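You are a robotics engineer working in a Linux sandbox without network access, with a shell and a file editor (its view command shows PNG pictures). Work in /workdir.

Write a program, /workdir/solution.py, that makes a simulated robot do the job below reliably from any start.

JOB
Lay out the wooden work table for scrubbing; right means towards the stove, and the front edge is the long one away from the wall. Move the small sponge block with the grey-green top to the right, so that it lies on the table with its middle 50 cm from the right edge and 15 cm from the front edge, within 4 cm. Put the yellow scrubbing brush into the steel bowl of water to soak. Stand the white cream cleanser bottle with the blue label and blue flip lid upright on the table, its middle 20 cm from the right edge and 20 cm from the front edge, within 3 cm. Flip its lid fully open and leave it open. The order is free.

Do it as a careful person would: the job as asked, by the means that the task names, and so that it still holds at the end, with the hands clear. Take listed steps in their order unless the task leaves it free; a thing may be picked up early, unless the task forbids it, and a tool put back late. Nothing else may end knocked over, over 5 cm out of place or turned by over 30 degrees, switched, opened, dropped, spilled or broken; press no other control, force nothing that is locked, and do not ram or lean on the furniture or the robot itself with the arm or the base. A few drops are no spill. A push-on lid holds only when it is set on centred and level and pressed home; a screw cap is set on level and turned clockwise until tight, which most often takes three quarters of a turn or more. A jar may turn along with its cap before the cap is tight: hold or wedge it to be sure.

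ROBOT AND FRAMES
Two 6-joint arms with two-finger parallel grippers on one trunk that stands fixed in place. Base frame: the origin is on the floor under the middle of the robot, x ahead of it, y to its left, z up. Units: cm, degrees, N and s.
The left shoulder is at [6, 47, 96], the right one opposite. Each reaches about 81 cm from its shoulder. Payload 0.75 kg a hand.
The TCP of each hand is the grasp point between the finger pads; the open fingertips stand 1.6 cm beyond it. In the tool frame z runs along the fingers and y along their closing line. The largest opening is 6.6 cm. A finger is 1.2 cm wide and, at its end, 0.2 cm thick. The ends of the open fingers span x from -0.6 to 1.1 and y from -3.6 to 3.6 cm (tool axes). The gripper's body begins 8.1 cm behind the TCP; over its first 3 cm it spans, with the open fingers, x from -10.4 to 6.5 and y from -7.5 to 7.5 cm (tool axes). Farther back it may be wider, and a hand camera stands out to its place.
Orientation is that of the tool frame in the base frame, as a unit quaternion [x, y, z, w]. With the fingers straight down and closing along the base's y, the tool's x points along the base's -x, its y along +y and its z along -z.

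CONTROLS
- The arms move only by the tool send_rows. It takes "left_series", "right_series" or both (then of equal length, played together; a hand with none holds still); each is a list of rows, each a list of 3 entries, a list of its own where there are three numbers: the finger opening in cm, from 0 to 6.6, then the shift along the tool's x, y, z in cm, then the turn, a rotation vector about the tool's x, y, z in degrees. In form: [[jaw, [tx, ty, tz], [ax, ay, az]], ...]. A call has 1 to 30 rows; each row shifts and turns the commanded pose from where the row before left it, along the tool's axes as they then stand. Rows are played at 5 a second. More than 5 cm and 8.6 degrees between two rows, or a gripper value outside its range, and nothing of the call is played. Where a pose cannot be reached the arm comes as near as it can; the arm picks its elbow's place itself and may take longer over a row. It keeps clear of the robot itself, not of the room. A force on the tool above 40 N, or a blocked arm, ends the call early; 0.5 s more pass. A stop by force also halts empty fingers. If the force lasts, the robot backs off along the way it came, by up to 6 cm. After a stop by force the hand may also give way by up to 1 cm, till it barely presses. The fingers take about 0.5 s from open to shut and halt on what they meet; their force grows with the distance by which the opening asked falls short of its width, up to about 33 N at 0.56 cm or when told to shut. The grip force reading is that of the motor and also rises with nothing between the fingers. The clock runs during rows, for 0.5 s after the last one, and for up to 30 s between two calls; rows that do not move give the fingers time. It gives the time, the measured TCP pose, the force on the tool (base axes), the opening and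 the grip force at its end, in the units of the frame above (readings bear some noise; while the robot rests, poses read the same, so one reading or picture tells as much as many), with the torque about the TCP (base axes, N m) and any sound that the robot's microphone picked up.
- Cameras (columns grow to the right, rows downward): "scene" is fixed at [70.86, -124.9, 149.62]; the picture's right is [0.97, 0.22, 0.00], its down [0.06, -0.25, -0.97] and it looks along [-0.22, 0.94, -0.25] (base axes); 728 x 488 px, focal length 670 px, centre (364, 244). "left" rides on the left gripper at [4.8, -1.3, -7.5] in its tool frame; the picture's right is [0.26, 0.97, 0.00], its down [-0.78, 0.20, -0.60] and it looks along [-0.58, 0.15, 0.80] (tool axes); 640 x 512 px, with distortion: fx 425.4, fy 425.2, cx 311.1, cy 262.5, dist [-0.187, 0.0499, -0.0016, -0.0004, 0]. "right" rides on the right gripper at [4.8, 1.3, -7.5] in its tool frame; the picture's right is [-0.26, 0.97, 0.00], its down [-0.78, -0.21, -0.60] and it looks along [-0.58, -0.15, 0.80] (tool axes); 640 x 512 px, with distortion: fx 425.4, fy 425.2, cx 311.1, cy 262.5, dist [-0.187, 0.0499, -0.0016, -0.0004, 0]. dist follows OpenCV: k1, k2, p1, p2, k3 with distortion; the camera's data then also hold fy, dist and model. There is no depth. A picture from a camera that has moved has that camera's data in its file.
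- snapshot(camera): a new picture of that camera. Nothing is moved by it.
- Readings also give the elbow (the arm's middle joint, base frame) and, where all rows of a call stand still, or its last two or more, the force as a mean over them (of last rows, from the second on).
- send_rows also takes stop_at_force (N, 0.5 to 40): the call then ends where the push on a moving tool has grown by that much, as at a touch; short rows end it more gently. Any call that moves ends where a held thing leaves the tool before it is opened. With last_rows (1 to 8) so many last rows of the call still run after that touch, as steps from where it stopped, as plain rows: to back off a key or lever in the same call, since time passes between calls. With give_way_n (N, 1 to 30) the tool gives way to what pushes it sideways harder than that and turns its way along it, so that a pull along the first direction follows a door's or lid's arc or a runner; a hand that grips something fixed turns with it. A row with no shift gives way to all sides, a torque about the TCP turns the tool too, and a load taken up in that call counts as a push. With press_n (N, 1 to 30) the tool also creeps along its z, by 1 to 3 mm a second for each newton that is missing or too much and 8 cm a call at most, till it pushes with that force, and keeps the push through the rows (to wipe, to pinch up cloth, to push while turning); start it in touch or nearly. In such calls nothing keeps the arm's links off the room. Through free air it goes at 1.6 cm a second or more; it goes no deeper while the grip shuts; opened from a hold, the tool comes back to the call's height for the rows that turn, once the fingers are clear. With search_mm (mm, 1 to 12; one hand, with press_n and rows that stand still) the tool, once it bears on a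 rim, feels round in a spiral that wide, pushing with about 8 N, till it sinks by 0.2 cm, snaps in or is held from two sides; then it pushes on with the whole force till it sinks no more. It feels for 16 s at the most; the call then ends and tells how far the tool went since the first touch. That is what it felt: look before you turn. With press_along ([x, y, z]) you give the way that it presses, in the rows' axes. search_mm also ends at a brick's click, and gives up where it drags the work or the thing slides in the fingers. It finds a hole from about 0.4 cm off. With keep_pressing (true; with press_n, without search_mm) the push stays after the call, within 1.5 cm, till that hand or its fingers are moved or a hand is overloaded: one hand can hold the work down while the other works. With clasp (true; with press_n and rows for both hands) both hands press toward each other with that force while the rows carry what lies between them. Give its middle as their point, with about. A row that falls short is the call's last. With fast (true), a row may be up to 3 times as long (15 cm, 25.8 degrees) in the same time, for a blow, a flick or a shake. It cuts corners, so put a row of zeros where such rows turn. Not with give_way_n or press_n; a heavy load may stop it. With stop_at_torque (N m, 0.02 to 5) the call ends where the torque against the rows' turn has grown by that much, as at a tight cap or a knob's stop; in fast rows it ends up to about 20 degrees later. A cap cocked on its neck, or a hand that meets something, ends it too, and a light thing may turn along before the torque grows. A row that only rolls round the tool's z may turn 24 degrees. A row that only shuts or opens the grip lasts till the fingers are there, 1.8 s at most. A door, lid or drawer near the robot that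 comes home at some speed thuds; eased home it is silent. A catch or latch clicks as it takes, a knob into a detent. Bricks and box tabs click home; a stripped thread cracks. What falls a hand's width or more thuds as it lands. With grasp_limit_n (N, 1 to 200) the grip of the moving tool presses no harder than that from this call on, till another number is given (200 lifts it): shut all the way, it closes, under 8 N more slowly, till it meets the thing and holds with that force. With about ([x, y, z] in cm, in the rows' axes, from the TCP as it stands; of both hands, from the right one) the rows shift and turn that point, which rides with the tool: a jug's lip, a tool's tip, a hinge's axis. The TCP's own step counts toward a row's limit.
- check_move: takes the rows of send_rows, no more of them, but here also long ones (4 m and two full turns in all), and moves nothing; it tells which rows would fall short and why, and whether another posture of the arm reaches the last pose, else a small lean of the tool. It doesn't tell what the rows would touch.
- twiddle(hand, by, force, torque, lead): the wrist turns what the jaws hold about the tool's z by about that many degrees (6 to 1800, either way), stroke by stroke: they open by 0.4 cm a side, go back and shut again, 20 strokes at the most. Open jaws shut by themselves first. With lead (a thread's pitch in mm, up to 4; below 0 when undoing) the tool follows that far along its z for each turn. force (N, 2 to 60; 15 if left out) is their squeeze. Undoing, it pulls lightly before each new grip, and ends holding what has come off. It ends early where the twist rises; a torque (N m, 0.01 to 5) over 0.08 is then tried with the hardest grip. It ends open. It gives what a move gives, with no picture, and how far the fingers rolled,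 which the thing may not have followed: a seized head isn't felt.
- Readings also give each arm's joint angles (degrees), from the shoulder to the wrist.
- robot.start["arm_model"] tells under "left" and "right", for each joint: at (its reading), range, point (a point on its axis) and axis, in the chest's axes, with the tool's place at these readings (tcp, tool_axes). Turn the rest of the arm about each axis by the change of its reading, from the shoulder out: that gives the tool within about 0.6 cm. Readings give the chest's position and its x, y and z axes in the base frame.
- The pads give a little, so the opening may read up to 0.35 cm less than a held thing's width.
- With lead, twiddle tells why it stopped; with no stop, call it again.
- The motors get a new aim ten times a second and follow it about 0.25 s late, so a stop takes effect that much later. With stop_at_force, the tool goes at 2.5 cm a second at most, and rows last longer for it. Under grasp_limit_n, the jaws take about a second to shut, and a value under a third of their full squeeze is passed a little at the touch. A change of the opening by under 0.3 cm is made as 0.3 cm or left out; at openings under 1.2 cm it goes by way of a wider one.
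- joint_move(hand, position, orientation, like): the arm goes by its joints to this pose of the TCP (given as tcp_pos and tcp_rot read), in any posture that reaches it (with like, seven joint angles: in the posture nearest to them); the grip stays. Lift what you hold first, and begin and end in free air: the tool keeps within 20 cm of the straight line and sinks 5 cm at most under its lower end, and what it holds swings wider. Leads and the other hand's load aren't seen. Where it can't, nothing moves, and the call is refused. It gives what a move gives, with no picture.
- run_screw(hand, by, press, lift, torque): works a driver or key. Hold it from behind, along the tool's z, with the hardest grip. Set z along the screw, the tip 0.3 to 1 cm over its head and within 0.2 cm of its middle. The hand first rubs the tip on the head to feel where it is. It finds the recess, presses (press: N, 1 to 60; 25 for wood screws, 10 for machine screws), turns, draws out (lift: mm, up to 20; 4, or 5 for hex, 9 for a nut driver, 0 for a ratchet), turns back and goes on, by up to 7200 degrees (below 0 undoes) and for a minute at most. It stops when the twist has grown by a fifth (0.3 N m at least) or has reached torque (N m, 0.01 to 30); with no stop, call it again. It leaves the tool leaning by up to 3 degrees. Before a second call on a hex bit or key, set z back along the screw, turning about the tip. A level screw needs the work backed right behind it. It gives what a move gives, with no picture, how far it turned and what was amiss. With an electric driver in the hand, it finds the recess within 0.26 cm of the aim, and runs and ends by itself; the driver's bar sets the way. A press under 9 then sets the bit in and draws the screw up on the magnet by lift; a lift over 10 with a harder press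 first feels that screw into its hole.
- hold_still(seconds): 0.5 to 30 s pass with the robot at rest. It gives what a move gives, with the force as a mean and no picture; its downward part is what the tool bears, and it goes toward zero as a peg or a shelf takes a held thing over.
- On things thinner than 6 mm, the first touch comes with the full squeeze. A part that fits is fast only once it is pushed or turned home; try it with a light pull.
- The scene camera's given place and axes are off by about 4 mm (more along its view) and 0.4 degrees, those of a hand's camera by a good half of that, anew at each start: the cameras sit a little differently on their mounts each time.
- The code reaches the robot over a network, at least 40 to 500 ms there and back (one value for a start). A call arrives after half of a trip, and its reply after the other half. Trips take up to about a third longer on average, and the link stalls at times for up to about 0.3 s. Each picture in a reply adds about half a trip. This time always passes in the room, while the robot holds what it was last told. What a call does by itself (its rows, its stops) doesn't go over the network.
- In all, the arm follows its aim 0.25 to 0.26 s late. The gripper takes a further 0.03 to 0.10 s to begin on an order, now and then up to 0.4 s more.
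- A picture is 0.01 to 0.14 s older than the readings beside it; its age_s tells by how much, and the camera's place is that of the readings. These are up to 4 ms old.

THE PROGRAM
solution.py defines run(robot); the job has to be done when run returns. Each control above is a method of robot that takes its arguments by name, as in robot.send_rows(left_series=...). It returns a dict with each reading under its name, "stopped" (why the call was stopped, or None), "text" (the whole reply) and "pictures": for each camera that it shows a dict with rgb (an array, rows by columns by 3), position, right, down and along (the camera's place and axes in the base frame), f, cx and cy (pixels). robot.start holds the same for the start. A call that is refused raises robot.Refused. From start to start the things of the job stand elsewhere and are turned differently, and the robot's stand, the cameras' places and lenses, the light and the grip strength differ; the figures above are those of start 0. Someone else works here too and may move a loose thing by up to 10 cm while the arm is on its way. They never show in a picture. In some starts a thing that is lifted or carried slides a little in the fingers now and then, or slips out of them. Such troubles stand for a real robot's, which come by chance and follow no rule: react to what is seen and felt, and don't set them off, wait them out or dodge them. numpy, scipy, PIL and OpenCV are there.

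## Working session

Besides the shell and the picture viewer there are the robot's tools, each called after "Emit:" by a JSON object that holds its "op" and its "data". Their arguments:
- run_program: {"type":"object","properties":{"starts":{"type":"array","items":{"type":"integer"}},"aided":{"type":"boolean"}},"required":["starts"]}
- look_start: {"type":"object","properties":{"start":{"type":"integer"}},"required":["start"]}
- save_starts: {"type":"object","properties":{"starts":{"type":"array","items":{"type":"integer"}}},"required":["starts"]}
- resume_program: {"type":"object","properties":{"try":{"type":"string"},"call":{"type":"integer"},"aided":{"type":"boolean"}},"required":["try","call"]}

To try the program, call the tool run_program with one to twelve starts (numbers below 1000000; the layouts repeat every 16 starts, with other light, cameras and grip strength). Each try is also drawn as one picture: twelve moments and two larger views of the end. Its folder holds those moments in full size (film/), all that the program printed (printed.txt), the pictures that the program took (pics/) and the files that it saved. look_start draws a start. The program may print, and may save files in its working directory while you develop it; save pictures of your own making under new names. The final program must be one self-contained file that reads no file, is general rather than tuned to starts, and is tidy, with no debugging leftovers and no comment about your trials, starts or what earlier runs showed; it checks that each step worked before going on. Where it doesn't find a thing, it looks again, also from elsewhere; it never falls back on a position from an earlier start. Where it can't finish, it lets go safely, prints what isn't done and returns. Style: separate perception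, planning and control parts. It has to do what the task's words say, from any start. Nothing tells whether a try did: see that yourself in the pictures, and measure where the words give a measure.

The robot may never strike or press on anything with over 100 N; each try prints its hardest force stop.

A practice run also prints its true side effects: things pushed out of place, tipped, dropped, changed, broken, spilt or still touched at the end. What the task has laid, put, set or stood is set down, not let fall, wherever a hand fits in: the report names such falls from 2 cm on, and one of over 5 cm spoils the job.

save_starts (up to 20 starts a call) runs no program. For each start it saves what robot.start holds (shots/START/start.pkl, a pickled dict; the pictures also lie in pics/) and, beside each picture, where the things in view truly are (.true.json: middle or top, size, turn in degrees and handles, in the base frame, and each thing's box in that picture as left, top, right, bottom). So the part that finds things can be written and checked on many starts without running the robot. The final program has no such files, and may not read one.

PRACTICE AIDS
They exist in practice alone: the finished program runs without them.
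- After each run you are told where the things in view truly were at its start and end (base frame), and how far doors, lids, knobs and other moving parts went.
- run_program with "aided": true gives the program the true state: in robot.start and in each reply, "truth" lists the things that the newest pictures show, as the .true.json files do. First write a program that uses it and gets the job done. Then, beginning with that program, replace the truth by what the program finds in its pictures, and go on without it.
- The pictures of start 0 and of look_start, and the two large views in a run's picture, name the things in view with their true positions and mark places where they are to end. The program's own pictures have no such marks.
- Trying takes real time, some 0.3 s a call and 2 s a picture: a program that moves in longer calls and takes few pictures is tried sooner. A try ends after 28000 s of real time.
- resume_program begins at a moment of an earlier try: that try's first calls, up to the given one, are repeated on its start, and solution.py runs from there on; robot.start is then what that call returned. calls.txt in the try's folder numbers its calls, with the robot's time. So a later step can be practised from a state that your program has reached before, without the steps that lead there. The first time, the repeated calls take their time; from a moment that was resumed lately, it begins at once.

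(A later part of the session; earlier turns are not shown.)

```bash
cd /workdir/runs/015_start0; grep -v "^\[[0-9]*\] route" log.txt | cut -c1-190 | sed -n 1,130p
```

```text
[0] == brush_soaks
[3] detect bowl 0.99 [67.6 26.3 89.5] h-4 t0  skew [-0.  -2.2 -2.7] true [68.0, 26.4, 95.0] 91.0 tilt 0
[3] brush_in False (0.0s)
[3] == brush_soaks False 
[3] == soak_brush
[5] detect sponge 0.97 [39.4 48.6 89.9] h85 t0  skew [ 0.8 -0.1 -2.7] true [41.0, 48.5, 91.4]  tilt 
[8] detect brush 0.97 [33.3 -7.6 89.9] h-23 t0  skew [1.4 0.8 1.1] true [33.3, -7.9, 94.2] -24.0 tilt 0
[8] detect bottle 0.93 [53.  -2.  90.7] h1 t0  skew [1.1 0.9 1.1] true [53.6, -1.7, 100.3] -90.0 tilt 0 lid -0.0
[10] find_corner [ 24.3 -38.5  90. ] h0 t0 (0.0s)
[12] find_corner [ 24.3 -38.5  90. ] h0 t0 (0.0s)
[12] plan_transfer left 0.13 at [30.  -6.2 96.8] head -23 pitch 50 x [ 0.7 -0.3  0.6] -> at [64.7 28.4 99. ] head -36 pitch 50 x [ 0.6 -0.5  0.6] (0.8s)
[12] == hand_brush_over
[12] plan_transfer right 0.85 at [32.4 -7.2 96.9] head 67 pitch 78 x [-0.9  0.4  0. ] -> at [32.9 -9.1 97. ] head 26 pitch 78 x [-0.4  0.9 -0. ] (0.1s)
[15] fit brush 0.97 [34.  -8.3 90.5] h-26 t0  skew [-0.  -1.3 -1.7] true [33.3, -7.9, 94.2] -24.0 tilt 0
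[18]     right move [ 32.7  -8.8 102. ] err [ 0.  -0.   0.1] q [14. 80.  4. 75.] w 6.6
[19] fit brush 0.97 [34.  -8.2 90. ] h-25 t0  skew [ 0.1 -1.9 -1.7] true [33.3, -7.9, 94.2] -24.0 tilt 0
[20]     right move [ 32.8  -8.5 101.2] err [ 0.1  0.1 -0.1] q [15. 80.  4. 75.] w 6.6
[21]     right move [33.1 -7.8 96.6] err [-0.  -0.1 -0.4] q [18. 85.  4. 68.] w 6.6
[22]     right close [33.  -7.7 96.3]  q [18. 85.  4. 67.] w 2.14
[24]     right move [33.  -7.7 99.1] err [-0.   0.1  0. ] q [17. 81.  4. 72.] w 2.14
[26]     right move [32.8 -9.2 98.5] err [-0.1 -0.1 -0.5] q [15. 84. -5. 72.] w 2.14
[27]     right move [33.  -9.2 96.4] err [ 0.1 -0.1 -0.2] q [16. 87. -5. 68.] w 2.14
[28]     right open [33.  -9.2 96.4]  q [16. 88. -5. 67.] w 6.6
[29]     right move [ 31.3  -9.8 102.7] err [-0.3 -0.  -0.5] q [12. 81. -4. 78.] w 6.6
[29] plan_transfer left 0.05 at [ 34.  -11.4  97. ] head -64 pitch 42 x [-0.3  0.6 -0.7] -> at [69.2 25.9 99.1] head -12 pitch 42 x [-0.7  0.1 -0.7] (0.8s)
[32] fit brush 0.69 [32.1 -8.  89.4] h-62 t0  skew [-0.5 -1.  -1.2] true [32.6, -9.8, 94.2] -63.0 tilt 0
[34]     left move [31.5 -6.7 99.6] err [ 0.1 -0.2  0.2] q [21. 86.  7. 26.] w 6.6
[35] fit brush 0.64 [32.5 -8.6 89.5] h-63 t0  skew [-0.9 -1.1 -1.1] true [32.6, -9.8, 94.2] -63.0 tilt 0
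[38]     left move [31.6 -7.1 99.2] err [-0.1 -0.  -0.3] q [22. 85.  5. 27.] w 6.6
[40]     left move [ 33.3 -10.2  96.3] err [ 0.1 -0.2 -0.2] q [30. 77.  5. 27.] w 6.6
[41]     left close [ 33.5 -10.2  96.5]  q [30. 77.  5. 26.] w 2.36
[43]     left move [ 33.3 -10.2  99.3] err [-0.2 -0.  -0. ] q [28. 74.  4. 31.] w 2.36
[46] fit bowl 0.16 [67.6 26.2 89.5] h-3 t0  skew [-0.8 -1.3 -1.2] true [68.0, 26.4, 95.0] 91.0 tilt 0
[46] TROUBLE the bowl is not where it was
[49]     left move [ 33.1 -10.1  98.4] err [-0.1 -0.1 -0.1] q [29. 75.  4. 30.] w 2.36
[50]     left move [ 33.4 -10.3  96.5] err [ 0.2 -0.3  0.4] q [30. 78.  5. 25.] w 2.36
[51]     left open [ 33.5 -10.1  95.5]  q [30. 78.  6. 25.] w 6.57
[52]     left move [31.  -5.5 99.4] err [-0.  -0.1 -0.7] q [19. 89.  7. 26.] w 6.57
[52] == recover
[53]     left move [ 27.8   0.5 105.8] err [-0.1  0.2  0.3] q [ 3. 99.  7. 32.] w 6.57
[53] == brush_soaks
[55] detect bowl 0.99 [67.7 26.3 89.5] h5 t0  skew [ 0.1 -2.3 -2.7] true [68.0, 26.4, 95.0] 91.0 tilt 0
[55] brush_in False (0.0s)
[55] == brush_soaks False 
[55] == soak_brush
[57] detect sponge 0.97 [39.4 48.4 90. ] h85 t0  skew [ 0.6  0.  -2.8] true [41.0, 48.5, 91.4]  tilt 
[59] detect brush 0.98 [ 33.4 -10.2  90.6] h-62 t0  skew [0.5 0.  1.1] true [32.8, -9.7, 94.2] -63.0 tilt 0
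[59] detect bottle 0.92 [52.8 -2.3 90.8] h1 t0  skew [0.9 1.2 1.1] true [53.6, -1.7, 100.3] -90.0 tilt 0 lid -0.0
[59] plan_transfer left 0.06 at [31.7 -7.  97.5] head -62 pitch 50 x [-0.4  0.7 -0.6] -> at [64.1 27.  99. ] head -12 pitch 50 x [-0.7  0.2 -0.6] (0.6s)
[59] == hand_brush_over
[59] plan_transfer right 0.94 at [32.9 -9.3 97.6] head 118 pitch 75 x [ 0.5 -0.9 -0.3] -> at [32.9 -9.1 97. ] head 116 pitch 75 x [ 0.4 -0.9 -0.3] (0.1s)
[63] fit brush 0.59 [33.1 -9.9 91.3] h-64 t0  skew [ 4.6  1.4 -0.2] true [32.8, -9.7, 94.2] -63.0 tilt 0
[64]     right move [ 33.3 -10.1 102.3] err [ 0.2  0.  -0.3] q [18. 74. 10. 86.] w 6.6
[65] fit brush 0.94 [32.5 -8.1 89.5] h-63 t0  skew [ 4.2  1.2 -0.3] true [32.8, -9.7, 94.2] -63.0 tilt 0
[66]     right move [ 32.6  -8.1 100.8] err [-0.   0.2 -0. ] q [20. 74. 10. 83.] w 6.6
[68]     right move [31.9 -7.4 96.2] err [-0.2 -0.1 -0.3] q [22. 79. 10. 76.] w 6.6
[69]     right close [32.  -7.4 96.4]  q [22. 79. 11. 76.] w 2.17
[71]     right move [31.9 -7.4 99.2] err [-0.1 -0.   0.1] q [21. 75. 10. 81.] w 2.17
[73]     right move [32.9 -9.2 98.6] err [-0.  -0.1 -0.4] q [19. 79. 10. 79.] w 2.17
[74]     right move [32.9 -9.2 96.3] err [-0.1 -0.1 -0.3] q [20. 82. 11. 75.] w 2.17
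[75]     right open [32.9 -9.2 96.3]  q [20. 82. 11. 75.] w 6.57
[76]     right move [ 33.8 -11.  102.7] err [ 0.1 -0.2 -0.4] q [17. 74. 10. 87.] w 6.57
[76] plan_transfer left 0.06 at [31.8 -6.8 96.9] head -64 pitch 50 x [-0.3  0.7 -0.6] -> at [64.1 27.  99. ] head -12 pitch 50 x [-0.7  0.2 -0.6] (0.6s)
[79] fit brush 0.95 [ 36.4 -14.8  89.7] h-65 t0  skew [-3.1 -0.7 -1.8] true [36.4, -15.6, 94.2] -65.0 tilt 0
[79] TROUBLE the brush is not where it was
[79] == recover
[80]     left move [ 25.4   7.9 108.6] err [-0.   0.  -0.5] q [ -9. 103.  -1.  47.] w 6.57
[80] == brush_soaks
[82] detect bowl 0.99 [67.6 26.3 89.6] h-2 t0  skew [ 0.1 -2.3 -2.8] true [68.0, 26.4, 95.0] 91.0 tilt 0
[82] brush_in False (0.0s)
[82] == brush_soaks False 
[82] == soak_brush
[84] detect sponge 0.96 [39.3 48.1 90.2] h85 t0  skew [ 0.2  0.1 -2.8] true [41.0, 48.5, 91.4]  tilt 
[86] detect brush 0.98 [ 37.8 -17.3  90.7] h-65 t0  skew [1.1 0.4 1. ] true [37.5, -17.3, 94.2] -65.0 tilt 0
[86] detect bottle 0.93 [52.9 -2.2 90.8] h1 t0  skew [1. 1. 1.] true [53.6, -1.7, 100.3] -90.0 tilt 0 lid -0.0
[86] plan_transfer left 0.04 at [ 36.3 -14.   97.6] head -65 pitch 50 x [-0.3  0.7 -0.6] -> at [64.4 27.8 99.1] head -24 pitch 50 x [-0.7  0.3 -0.6] (0.2s)
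[86] == hand_brush_over
[86] plan_transfer right 0.97 at [ 37.4 -16.4  97.7] head -145 pitch 90 x [ 0.4 -0.9  0. ] -> at [32.9 -9.1 97. ] head 116 pitch 90 x [ 0.4 -0.9 -0. ] (0.1s)
[90] fit brush 0.85 [ 37.7 -17.1  90.9] h-66 t0  skew [3.  2.1 0. ] true [37.5, -17.3, 94.2] -65.0 tilt 0
[91]     right move [ 37.4 -16.3 101.9] err [ 0.1 -0.1 -0.5] q [17. 76. -4. 89.] w 6.57
[92] fit brush 0.95 [ 37.5 -16.4  89.8] h-65 t0  skew [3.  1.4 0. ] true [37.5, -17.3, 94.2] -65.0 tilt 0
[94]     right move [ 37.2 -15.5 101. ] err [ 0.1 -0.  -0.3] q [18. 75. -3. 88.] w 6.57
[95]     right move [ 37.  -15.4  96.5] err [-0.1  0.1 -0.3] q [19. 83. -3. 80.] w 6.57
[96]     right close [ 36.9 -15.4  96.2]  q [19. 83. -3. 80.] w 2.08
[98]     right move [ 37.  -15.4  99. ] err [ 0.1 -0.  -0. ] q [19. 78. -3. 85.] w 2.08
[100]     right move [33.  -9.2 98.4] err [ 0.1 -0.1 -0.6] q [23. 72. -3. 87.] w 2.08
[101]     right move [32.8 -9.  96.8] err [-0.1  0.1  0.2] q [23. 75. -3. 83.] w 2.08
[102]     right open [32.8 -9.  96.8]  q [23. 76. -3. 83.] w 6.54
[103]     right move [ 32.8  -9.1 103.6] err [ 0.1 -0.  -0.2] q [22. 63. -2. 96.] w 6.54
[103] plan_transfer left 0.05 at [31.8 -6.8 96.9] head -64 pitch 50 x [-0.3  0.7 -0.6] -> at [64.4 27.8 99.1] head -24 pitch 50 x [-0.7  0.3 -0.6] (0.6s)
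[106] fit brush 0.97 [ 33.8 -10.6  89.4] h-66 t0  skew [-2.4 -0.5 -1.6] true [33.6, -10.9, 94.2] -66.0 tilt 0
[109]     left move [31.2 -4.7 99.6] err [ 0.  -0.  -0.1] q [20. 82.  0. 40.] w 6.57
[110] fit brush 0.95 [ 33.8 -10.3  89.6] h-64 t0  skew [-2.5 -0.5 -1.8] true [33.6, -10.9, 94.2] -66.0 tilt 0
[111]     left move [ 31.   -4.5 100. ] err [ 0.  -0.   0.1] q [20. 83.  3. 41.] w 6.57
[114]     left move [32.1 -7.1 96.5] err [-0.1 -0.1 -0. ] q [27. 78.  3. 38.] w 6.57
[115]     left close [32.1 -7.1 96.5]  q [27. 78.  3. 38.] w 2.29
[116]     left move [32.  -7.  98.9] err [-0.1  0.  -0.5] q [26. 75.  2. 43.] w 2.29
[119] fit bowl 0.55 [67.7 26.  89.8] h-3 t0  skew [-2.6 -1.6 -1.7] true [68.0, 26.4, 95.0] 91.0 tilt 0
[123]     left move [ 64.3  27.4 101.1] err [-0.   0.  -0.2] q [28. 66. -1. 48.] w 2.29
[124]     left move [64.6 27.6 99.7] err [0.2 0.2 0.8] q [28. 70. -2. 43.] w 2.29
[125]     left open [64.3 27.6 97.9]  q [29. 71. -2. 43.] w 6.57
[126]     left move [ 60.3  29.4 102.5] err [-0.  -0.  -0.7] q [19. 78. -3. 47.] w 6.57
[126] == brush_soaks
[128] detect bowl 0.79 [67.9 26.1 89.7] h-5 t0  skew [-0.  -2.6 -2.7] true [68.0, 26.3, 95.0] 90.0 tilt 0
[128] brush_in True (0.0s)
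[128] == brush_soaks True 
[128] == bottle_stands
[128] == bottle_stands False None
[128] == stand_bottle
[131] fit bottle 0.90 [52.9 -1.  90.2] h-2 t0  skew [ 3.6  0.  -1.7] true [53.6, -1.7, 100.3] -90.0 tilt 0 lid -0.0
[134]     right move [ 51.6  -7.3 103.6] err [ 0.1 -0.1 -0.2] q [27. 86. 91. 51.] w 6.54
[135] fit bottle 0.90 [52.9 -0.8 89.6] h-1 t0  skew [ 3.2  0.3 -1.8] true [53.6, -1.7, 100.3] -90.0 tilt 0 lid -0.0
[138]     right move [ 51.8  -7.2 103.2] err [ 0.1 -0.1  0. ] q [29. 84. 90. 53.] w 6.54
[141]     right move [ 53.   -0.8 101.9] err [ 0.1 -0.1 -0.2] q [38. 71. 89. 48.] w 6.54
[142]     right close [ 52.8  -0.8 102. ]  q [38. 71. 89. 48.] w 4.53
[143]     right rest [ 52.8  -0.8 102. ]  q [38. 71. 89. 48.] w 4.53
[143] == carry_bottle
[143] pivot_before_sweep 0 (0.3s)
[144]     right rest [ 52.8  -0.8 102. ]  q [38. 71. 89. 48.] w 4.53
[148]     right rest [ 43.8  -3.5 101.9]  q [37. 70. 78. 78.] w 4.53
[148] == flip_lid
[150] read_cap bottle 0.97 [42.7 -4.6 89.5] h31 t1 0 skew [ 0.3 -0.9 -0.4] true [44.7, -4.1, 100.4] -60.0 tilt 3 lid -0.0
[153]     left move [ 42.6  -0.2 109.4] err [ 0.1 -0.1 -0.2] q [ 20.  87. -90.  45.] w 6.57
[154] read_cap bottle 0.98 [43.1 -4.9 89.6] h31 t1 0 skew [ 0.4 -0.8 -0.3] true [44.7, -4.1, 100.4] -60.0 tilt 3 lid -0.0
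[156]     left move [ 43.5  -4.8 108.7] err [ 0.1 -0.1 -0.2] q [ 27.  77. -87.  41.] w 6.57
[158] STOP stopped in row 4 (left hand): the force on the tool passed its limit at 40 N (the readings are from after the stop); the commanded pose is now the mea
[160]     left move [ 50.2  -4.1 116. ] err [-0.2 -0.  -0.1] q [ 38.  44. -68.  51.] w 6.57
[161]     left move [ 46.    4.7 119.4] err [-0.6  0.3  1.4] q [ 17.  73. -76.  54.] w 6.57
[163]     left move [ 42.8   4.1 110. ] err [ 0.2  0.1 -0.7] q [ 15.  93. -89.  49.] w 6.57
[164] read_cap bottle 0.87 [44.3 -5.4 90. ] h38 t2 30 skew [-3.5  0.2 -3.4] true [45.8, -4.8, 100.4] -63.0 tilt 4 lid 18.3
```

```bash
cd /workdir/runs/015_start0; grep -v "^\[[0-9]*\] route" log.txt | cut -c1-170 | sed 's/(left hand): the force.*//' | sed -n 131,215p
```

```text
[167]     left move [ 44.1  -1.9 109.8] err [ 0.1 -0.  -0.4] q [ 22.  80. -80.  40.] w 6.57
[168] read_cap bottle 0.89 [44.4 -5.5 89.8] h46 t2 30 skew [-3.2 -1.2 -5.6] true [45.8, -4.8, 100.4] -63.0 tilt 4 lid 18.2
[172]     left move [ 45.   -6.  108.9] err [-0.   0.  -0.1] q [ 29.  71. -78.  35.] w 6.57
[173] STOP stopped in row 26 
[176]     left move [ 52.   -5.4 116.4] err [ 0.  -0.   0.2] q [ 45.  28. -54.  52.] w 6.57
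[177]     left move [ 47.7   3.5 119.6] err [-0.5  0.4  1.5] q [ 19.  68. -67.  49.] w 6.57
[179]     left move [ 44.4   2.6 110.3] err [ 0.1 -0.1 -0.5] q [ 16.  88. -82.  42.] w 6.57
[180] read_cap bottle 0.89 [44.6 -6.3 90. ] h48 t3 30 skew [-3.1 -2.4 -6.6] true [46.8, -5.8, 100.4] -66.0 tilt 5 lid 20.3
[183]     left move [ 45.   -2.5 109.8] err [-0.1 -0.  -0.3] q [ 23.  79. -80.  37.] w 6.57
[184] read_cap bottle 0.87 [45.3 -6.7 89.7] h49 t3 30 skew [-1.7 -2.6 -6.9] true [46.8, -5.8, 100.4] -66.0 tilt 5 lid 20.2
[189]     left move [ 46.3  -6.8 109.1] err [0.1 0.1 0.1] q [ 31.  67. -78.  35.] w 6.57
[190] STOP stopped in row 24 
[194]     left move [ 53.2  -6.  116.2] err [-0.1  0.2 -0. ] q [ 51.  18. -51.  53.] w 6.57
[195]     left move [ 49.    2.6 118.9] err [-0.4  0.4  0.8] q [ 22.  64. -68.  48.] w 6.57
[197]     left move [ 45.7   1.8 109.9] err [ 0.2 -0.1 -0.9] q [ 19.  85. -84.  41.] w 6.57
[198] read_cap bottle 0.89 [45.3 -7.2 89.9] h49 t4 30 skew [-2.1 -4.  -7.2] true [47.6, -6.6, 100.4] -68.0 tilt 7 lid 19.9
[201]     left move [ 46.1  -3.1 109.9] err [ 0.   0.  -0.1] q [ 26.  75. -79.  37.] w 6.57
[202] read_cap bottle 0.88 [46.2 -7.2 89.7] h49 t3 30 skew [-1.8 -3.6 -7. ] true [47.6, -6.6, 100.4] -68.0 tilt 7 lid 19.9
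[204]     left move [ 47.5  -7.5 108.8] err [ 0.2 -0.1 -0.2] q [ 35.  62. -74.  35.] w 6.57
[205] STOP stopped in row 26 
[211]     left move [ 53.1  -5.9 117. ] err [-1.2  1.   0.8] q [ 51.  16. -51.  54.] w 6.57
[212]     left move [ 50.    2.2 119.3] err [-0.5  0.6  1.2] q [ 24.  60. -67.  49.] w 6.57
[214]     left move [ 46.7   1.2 109.8] err [ 0.2 -0.1 -0.9] q [ 21.  82. -83.  41.] w 6.57
[215] TROUBLE the lid doesn't come open
[215] == recover
[217]     right open [ 47.5  -6.4 101.3]  q [38. 71. 79. 76.] w 6.6
[219]     right move [ 49.5 -15.3 103.7] err [-0.1 -0.3  0.6] q [33. 75. 77. 85.] w 6.57
[219] == bottle_stands
[228] detect bottle None
[235] detect bottle 0.38 [ 36.5 -35.4  94.6] h4 t0  skew [1.9 4.1 1.2] true [46.9, -7.1, 100.3] -73.0 tilt 0 lid 19.5
[244] detect bottle 0.83 [47.3 -5.8 90.6] h21 t0  skew [ 1.3 -1.9  1.8] true [46.9, -7.1, 100.3] -73.0 tilt 0 lid 19.5
[244] == bottle_stands False None
[244] == stand_bottle
[246] detect bowl 0.80 [67.8 26.  89.7] h-3 t0  skew [-0.3 -2.5 -2.9] true [68.0, 26.3, 95.0] 90.0 tilt 0
[246] detect sponge 0.98 [39.5 48.6 90. ] h85 t0  skew [ 0.8 -0.  -2.8] true [41.0, 48.5, 91.4]  tilt 
[255] fit bottle 0.81 [47.7 -5.1 90.6] h23 t0  skew [ 2.1 -2.4  1.2] true [46.9, -7.1, 100.3] -73.0 tilt 0 lid 19.5
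[268]     right move [ 21.6 -69.5 133.3] err [-28.  -58.3  29.1] q [-19.  80.  71. 105.] w 6.57
[269] fit bottle 0.62 [47.6 -4.7 90.7] h27 t0  skew [ 1.1 -2.3  0.8] true [46.9, -7.1, 100.3] -73.0 tilt 0 lid 19.5
[287]     right move [ -6.9 -18.9  95.2] err [-56.8  -8.3  -9.2] q [  4. 169. 155.  82.] w 6.57
[301]     right move [  6.1 -16.1 122.3] err [-41.5 -11.4  19.1] q [-11.  83.  50. 106.] w 6.57
[302] TROUBLE the fingers missed it
[302]     right close [  6.  -16.  122.4]  q [-11.  83.  50. 106.] w 0.0
[302] == recover
[303]     right open [  6.1 -16.  122.4]  q [-11.  83.  50. 106.] w 6.6
[303] == bottle_stands
[313] detect bottle None
[320] detect bottle 0.22 [ 41.6 -27.3  90.8] h1 t0  skew [0.6 2.7 0.9] true [46.9, -7.1, 100.3] -73.0 tilt 0 lid 19.5
[330] detect bottle None
[332] detect bottle 0.23 [54.3 10.  90.8] h142 t0  skew [-6.   7.  -2.7] true [46.9, -7.1, 100.3] -73.0 tilt 0 lid 19.5
[334] detect bottle None
[336] detect bottle 0.72 [46.  -4.5 90.7] h-163 t0  skew [ 0.5 -2.1 -3.1] true [46.9, -7.1, 100.3] -73.0 tilt 0 lid 19.5
[336] TROUBLE the bottle is not in sight
[336] == recover
[336] == bottle_stands
[346] detect bottle None
[353] detect bottle 0.23 [ 48.1 -11.1  90.8] h-14 t0  skew [-0.9  1.5  0.6] true [46.9, -7.1, 100.3] -73.0 tilt 0 lid 19.5
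[361] detect bottle None
[363] detect bottle 0.22 [54.3 10.1 90.8] h141 t1  skew [-5.5  7.1 -2.6] true [46.9, -7.1, 100.3] -73.0 tilt 0 lid 19.5
[365] detect bottle None
[367] detect bottle 0.73 [46.3 -4.9 90.5] h-164 t0  skew [ 0.1 -2.4 -3.1] true [46.9, -7.1, 100.3] -73.0 tilt 0 lid 19.5
[367] TROUBLE the bottle is not in sight
[367] == recover
[367] == bottle_stands
[374] detect bottle 0.34 [ 48.8 -22.6  90.9] h15 t0  skew [-1.4  0.8  1.1] true [46.9, -7.1, 100.3] -73.0 tilt 0 lid 19.5
[382] detect bottle None
[393] detect bottle None
[395] detect bottle 0.26 [60.5 -4.  88.7] h-79 t0  skew [-1.4 -0.4 -2.8] true [46.9, -7.1, 100.3] -73.0 tilt 0 lid 19.5
[397] detect bottle None
[399] detect bottle 0.75 [46.4 -5.3 90.4] h-163 t0  skew [-0.2 -2.6 -3.1] true [46.9, -7.1, 100.3] -73.0 tilt 0 lid 19.5
[399] == bottle_stands False None
[399] == stand_bottle
[401] detect bowl 0.82 [67.8 26.  89.6] h5 t0  skew [-0.1 -2.4 -2.7] true [68.0, 26.3, 95.0] 90.0 tilt 0
[401] detect sponge 0.96 [39.3 48.4 89.6] h85 t0  skew [ 0.4  0.  -2.7] true [41.0, 48.5, 91.4]  tilt 
[413] fit bottle 0.00 [46.4 -5.3 90.4] h-163 t0  skew [0. 0. 0.] true [46.9, -7.1, 100.3] -73.0 tilt 0 lid 19.5
[413] TROUBLE the bottle is not where it was
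[413] == recover
[421]     right move [ -7.8 -43.1 127.5] err [  1.1 -24.5  19.4] q [-72. 151. 145. 126.] w 6.6
[421] == bottle_stands
[428] STOP stopped in row 15 (right hand): the force on the tool passed its limit at 40 N (the readings are from after the stop); the commanded pose is now the m
[431] detect bottle 0.94 [47.  -6.8 90.1] h20 t0  skew [1.5 0.5 1. ] true [46.9, -7.1, 100.3] -73.0 tilt 0 lid 19.5
[431] == bottle_stands False None
[431] == sponge_lies
[433] detect sponge 0.96 [39.4 48.1 90.1] h84 t0  skew [ 0.1 -0.  -2.7] true [41.0, 48.5, 91.4]  tilt 
[433] == sponge_lies False 
[433] == move_sponge
```

```bash
cd /workdir/runs/015_start0; cut -c1-150 log.txt | sed 's/hand): the force.*//' | sed -n '/^\[2[3-9][0-9]\]/,/^\[54[0-9]\]/p' | grep -v "detect" | awk 'NR>8' | grep -v "  right move\|rest" | head -150
```

```text
[269] fit bottle 0.62 [47.6 -4.7 90.7] h27 t0  skew [ 1.1 -2.3  0.8] true [46.9, -7.1, 100.3] -73.0 tilt 0 lid 19.5
[302] TROUBLE the fingers missed it
[302]     right close [  6.  -16.  122.4]  q [-11.  83.  50. 106.] w 0.0
[302] == recover
[303]     right open [  6.1 -16.  122.4]  q [-11.  83.  50. 106.] w 6.6
[303] == bottle_stands
[303] route right to [ 38. -22. 130.] n21 gap 4.5 zmax 130 (0.0s)
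[313] route right to [ 28. -20. 128.] n36 gap 4.5 zmax 128 (0.0s)
[320] route right to [ 34. -45. 127.] n55 gap 4.5 zmax 127 (0.0s)
[330] route left to [ 44.  30. 130.] n46 gap 4.5 zmax 130 (0.0s)
[332] route left to [ 36.  46. 126.] n19 gap 4.5 zmax 129 (0.0s)
[334] route left to [ 30.  18. 130.] n34 gap 4.5 zmax 130 (0.0s)
[336] TROUBLE the bottle is not in sight
[336] == recover
[336] == bottle_stands
[336] route right to [ 38. -22. 130.] n29 gap 4.5 zmax 130 (0.0s)
[346] route right to [ 28. -20. 128.] n21 gap 4.5 zmax 128 (0.0s)
[353] route right to [ 34. -45. 127.] n71 gap 4.5 zmax 127 (0.0s)
[361] route left to [ 44.  30. 130.] n21 gap 4.5 zmax 130 (0.0s)
[363] route left to [ 36.  46. 126.] n19 gap 4.5 zmax 130 (0.0s)
[365] route left to [ 30.  18. 130.] n35 gap 4.5 zmax 130 (0.0s)
[367] TROUBLE the bottle is not in sight
[367] == recover
[367] == bottle_stands
[367] route right to [ 38. -22. 130.] n26 gap 4.5 zmax 130 (0.0s)
[374] route right to [ 28. -20. 128.] n50 gap 4.5 zmax 133 (0.0s)
[382] route right to [ 34. -45. 127.] n62 gap 4.5 zmax 136 (0.0s)
[393] route left to [ 44.  30. 130.] n21 gap 4.5 zmax 130 (0.0s)
[395] route left to [ 36.  46. 126.] n19 gap 4.5 zmax 130 (0.0s)
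[397] route left to [ 30.  18. 130.] n35 gap 4.5 zmax 130 (0.0s)
[399] == bottle_stands False None
[399] == stand_bottle
[399] route left to [ 44.  30. 130.] n21 gap 4.5 zmax 130 (0.0s)
[401] route left to [ 30.  47. 116.] n46 gap 4.5 zmax 130 (0.0s)
[402] route right to [ 50.2 -17.5 105.2] n72 gap 4.5 zmax 143 (0.0s)
[413] fit bottle 0.00 [46.4 -5.3 90.4] h-163 t0  skew [0. 0. 0.] true [46.9, -7.1, 100.3] -73.0 tilt 0 lid 19.5
[413] TROUBLE the bottle is not where it was
[413] == recover
[421] == bottle_stands
[421] route right to [ 38. -22. 130.] n44 gap 4.5 zmax 130 (0.0s)
[428] STOP stopped in row 15 (right 
[431] == bottle_stands False None
[431] == sponge_lies
[431] route left to [ 44.  30. 130.] n46 gap 4.5 zmax 130 (0.0s)
[433] == sponge_lies False 
[433] == move_sponge
[433] route left to [ 44.  30. 130.] n6 gap 4.5 zmax 130 (0.0s)
[435] plan_transfer left 0.56 at [39.4 48.1 92.3] head -109 pitch 90 x [-0.1 -1.   0. ] -> at [39.2 11.5 92.2] head 84 pitch 90 x [-0.1 -1.  -0. ] (0.
[436] route right to [ 30. -47. 116.] n47 gap 4.5 zmax 130 (0.0s)
[437] route left to [ 39.   44.2 103.3] n24 gap 4.5 zmax 130 (0.0s)
[439] fit sponge 0.99 [40.6 48.7 90.7] h85 t0  skew [-0.6 -0.2 -3.7] true [41.0, 48.5, 91.4]  tilt 
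[440]     left move [40.6 49.  96.4] err [-0.1  0.2 -0.4] q [  1. 108.   1.  72.] w 6.57
[441] fit sponge 0.99 [40.8 48.4 90.4] h84 t0  skew [-0.8 -0.8 -3.7] true [41.0, 48.5, 91.4]  tilt 
[443]     left move [40.8 48.4 96.3] err [-0.1  0.  -0.3] q [  2. 107.   1.  73.] w 6.57
[444]     left move [42.9 48.2 96.4] err [ 0.1 -0.  -0.4] q [ 22.  83.   2. 102.] w 6.57
[447]     left move [42.8 48.  94.1] err [-0.  -0.2  0.1] q [22. 86.  2. 98.] w 6.57
[448]     left move [40.7 48.5 93.9] err [ 0.   0.1 -0.1] q [19. 92.  2. 95.] w 6.6
[449]     left move [38.8 48.6 92.8] err [-0.1  0.   0.1] q [  0. 116.   0.  64.] w 6.6
[450]     left close [38.8 48.6 92.8]  q [ -0. 116.   0.  64.] w 4.31
[451]     left move [38.6 48.6 95.2] err [-0.2 -0.  -0.4] q [ -2. 114.   0.  69.] w 4.31
[451] route left to [39.2 11.5 95. ] n39 gap 4.5 zmax 95 (0.0s)
[453]     left move [39.1 11.5 93.9] err [-0.  -0.  -0.3] q [28. 72. -0. 80.] w 4.31
[454]     left move [39.4 11.4 92. ] err [ 0.2 -0.2  0.2] q [29. 75.  0. 77.] w 4.34
[455]     left open [39.3 11.4 91.6]  q [30. 75.  0. 76.] w 6.54
[456]     left move [39.2 11.5 97.8] err [-0.1  0.1 -0.8] q [28. 66.  0. 88.] w 6.57
[456] == sponge_lies
[456] route left to [ 30.2  20.5 106. ] n83 gap 4.2 zmax 106 (0.0s)
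[459] fit sponge 0.40 [39.2 12.5 90. ] h83 t0  skew [-0.3  0.  -3.5] true [39.0, 11.4, 91.4]  tilt 
[459] TROUBLE the sponge is not where it was
[459] == recover
[460]     left move [ 27.8  22.7 114.5] err [-0.3 -0.2 -0.1] q [-18.  95.   2.  82.] w 6.57
[460] == sponge_lies
[460] route left to [ 44.  30. 130.] n90 gap 4.5 zmax 130 (0.0s)
[463] route left to [ 36.  46. 126.] n19 gap 4.5 zmax 130 (0.0s)
[465] route left to [ 30.2  20.5 106. ] n92 gap 4.5 zmax 126 (0.0s)
[468] fit sponge 0.27 [39.2 12.6 90. ] h83 t0  skew [ 0.1 -0.1 -3.5] true [39.0, 11.4, 91.4]  tilt 
[468] TROUBLE the sponge is not where it was
[468] == recover
[469]     left move [ 28.   22.1 113.5] err [ 0.  -0.3 -0.6] q [-17.  95.   1.  82.] w 6.57
[469] == sponge_lies
[469] route left to [ 44.  30. 130.] n90 gap 4.5 zmax 130 (0.0s)
[472] route left to [ 36.  46. 126.] n19 gap 4.5 zmax 130 (0.0s)
[475] route left to [ 30.2  20.5 106. ] n92 gap 4.5 zmax 126 (0.0s)
[482] fit sponge 0.16 [39.3 12.5 90. ] h83 t0  skew [ 0.1 -0.1 -3.5] true [39.0, 11.4, 91.4]  tilt 
[482] TROUBLE the sponge is not where it was
[482] == recover
[485]     left move [ 26.9  21.6 112.1] err [-0.8  0.3 -0.8] q [-18.  99.   6.  80.] w 6.57
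[485] == sponge_lies
[485] route left to [ 44.  30. 130.] n90 gap 4.5 zmax 130 (0.0s)
[495] route left to [ 36.  46. 126.] n75 gap 4.5 zmax 126 (0.0s)
[505] route left to [ 30.  18. 130.] n30 gap 4.5 zmax 130 (0.0s)
[514] route right to [ 38. -22. 130.] n47 gap 4.5 zmax 130 (0.0s)
[516] route left to [ 30.2  20.5 106. ] n93 gap 4.5 zmax 112 (0.0s)
[526] fit sponge 0.00 [39.1 10.4 90.4] h85 t0  skew [0. 0. 0.] true [39.0, 11.4, 91.4]  tilt 
[526] TROUBLE the sponge is not where it was
[526] == recover
[526] == sponge_lies
[526] route left to [ 44.  30. 130.] n59 gap 4.5 zmax 154 (0.0s)
[527] STOP stopped in row 6 (left 
[528] STOP stopped in row 1 (left 
[529] STOP stopped in row 2 (left 
[530] STOP stopped in row 5 (left 
[530] TROUBLE the arm is held up
[530] == recover
[530] == brush_soaks
[531] route left to [ 44.  30. 130.] n54 gap 4.5 zmax 143 (0.0s)
[532] STOP stopped in row 5 (left 
[533] STOP stopped in row 3 (left 
[534] STOP stopped in row 4 (left 
[535] STOP stopped in row 1 (left 
[535] TROUBLE the arm is held up
[535] == recover
[535] == brush_soaks
[536] route left to [ 44.  30. 130.] n51 gap 4.5 zmax 138 (0.0s)
[539] brush_in True (0.0s)
[539] == brush_soaks True 
[539] == bottle_stands
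[539] route right to [ 38. -22. 130.] n6 gap 4.5 zmax 130 (0.0s)
```

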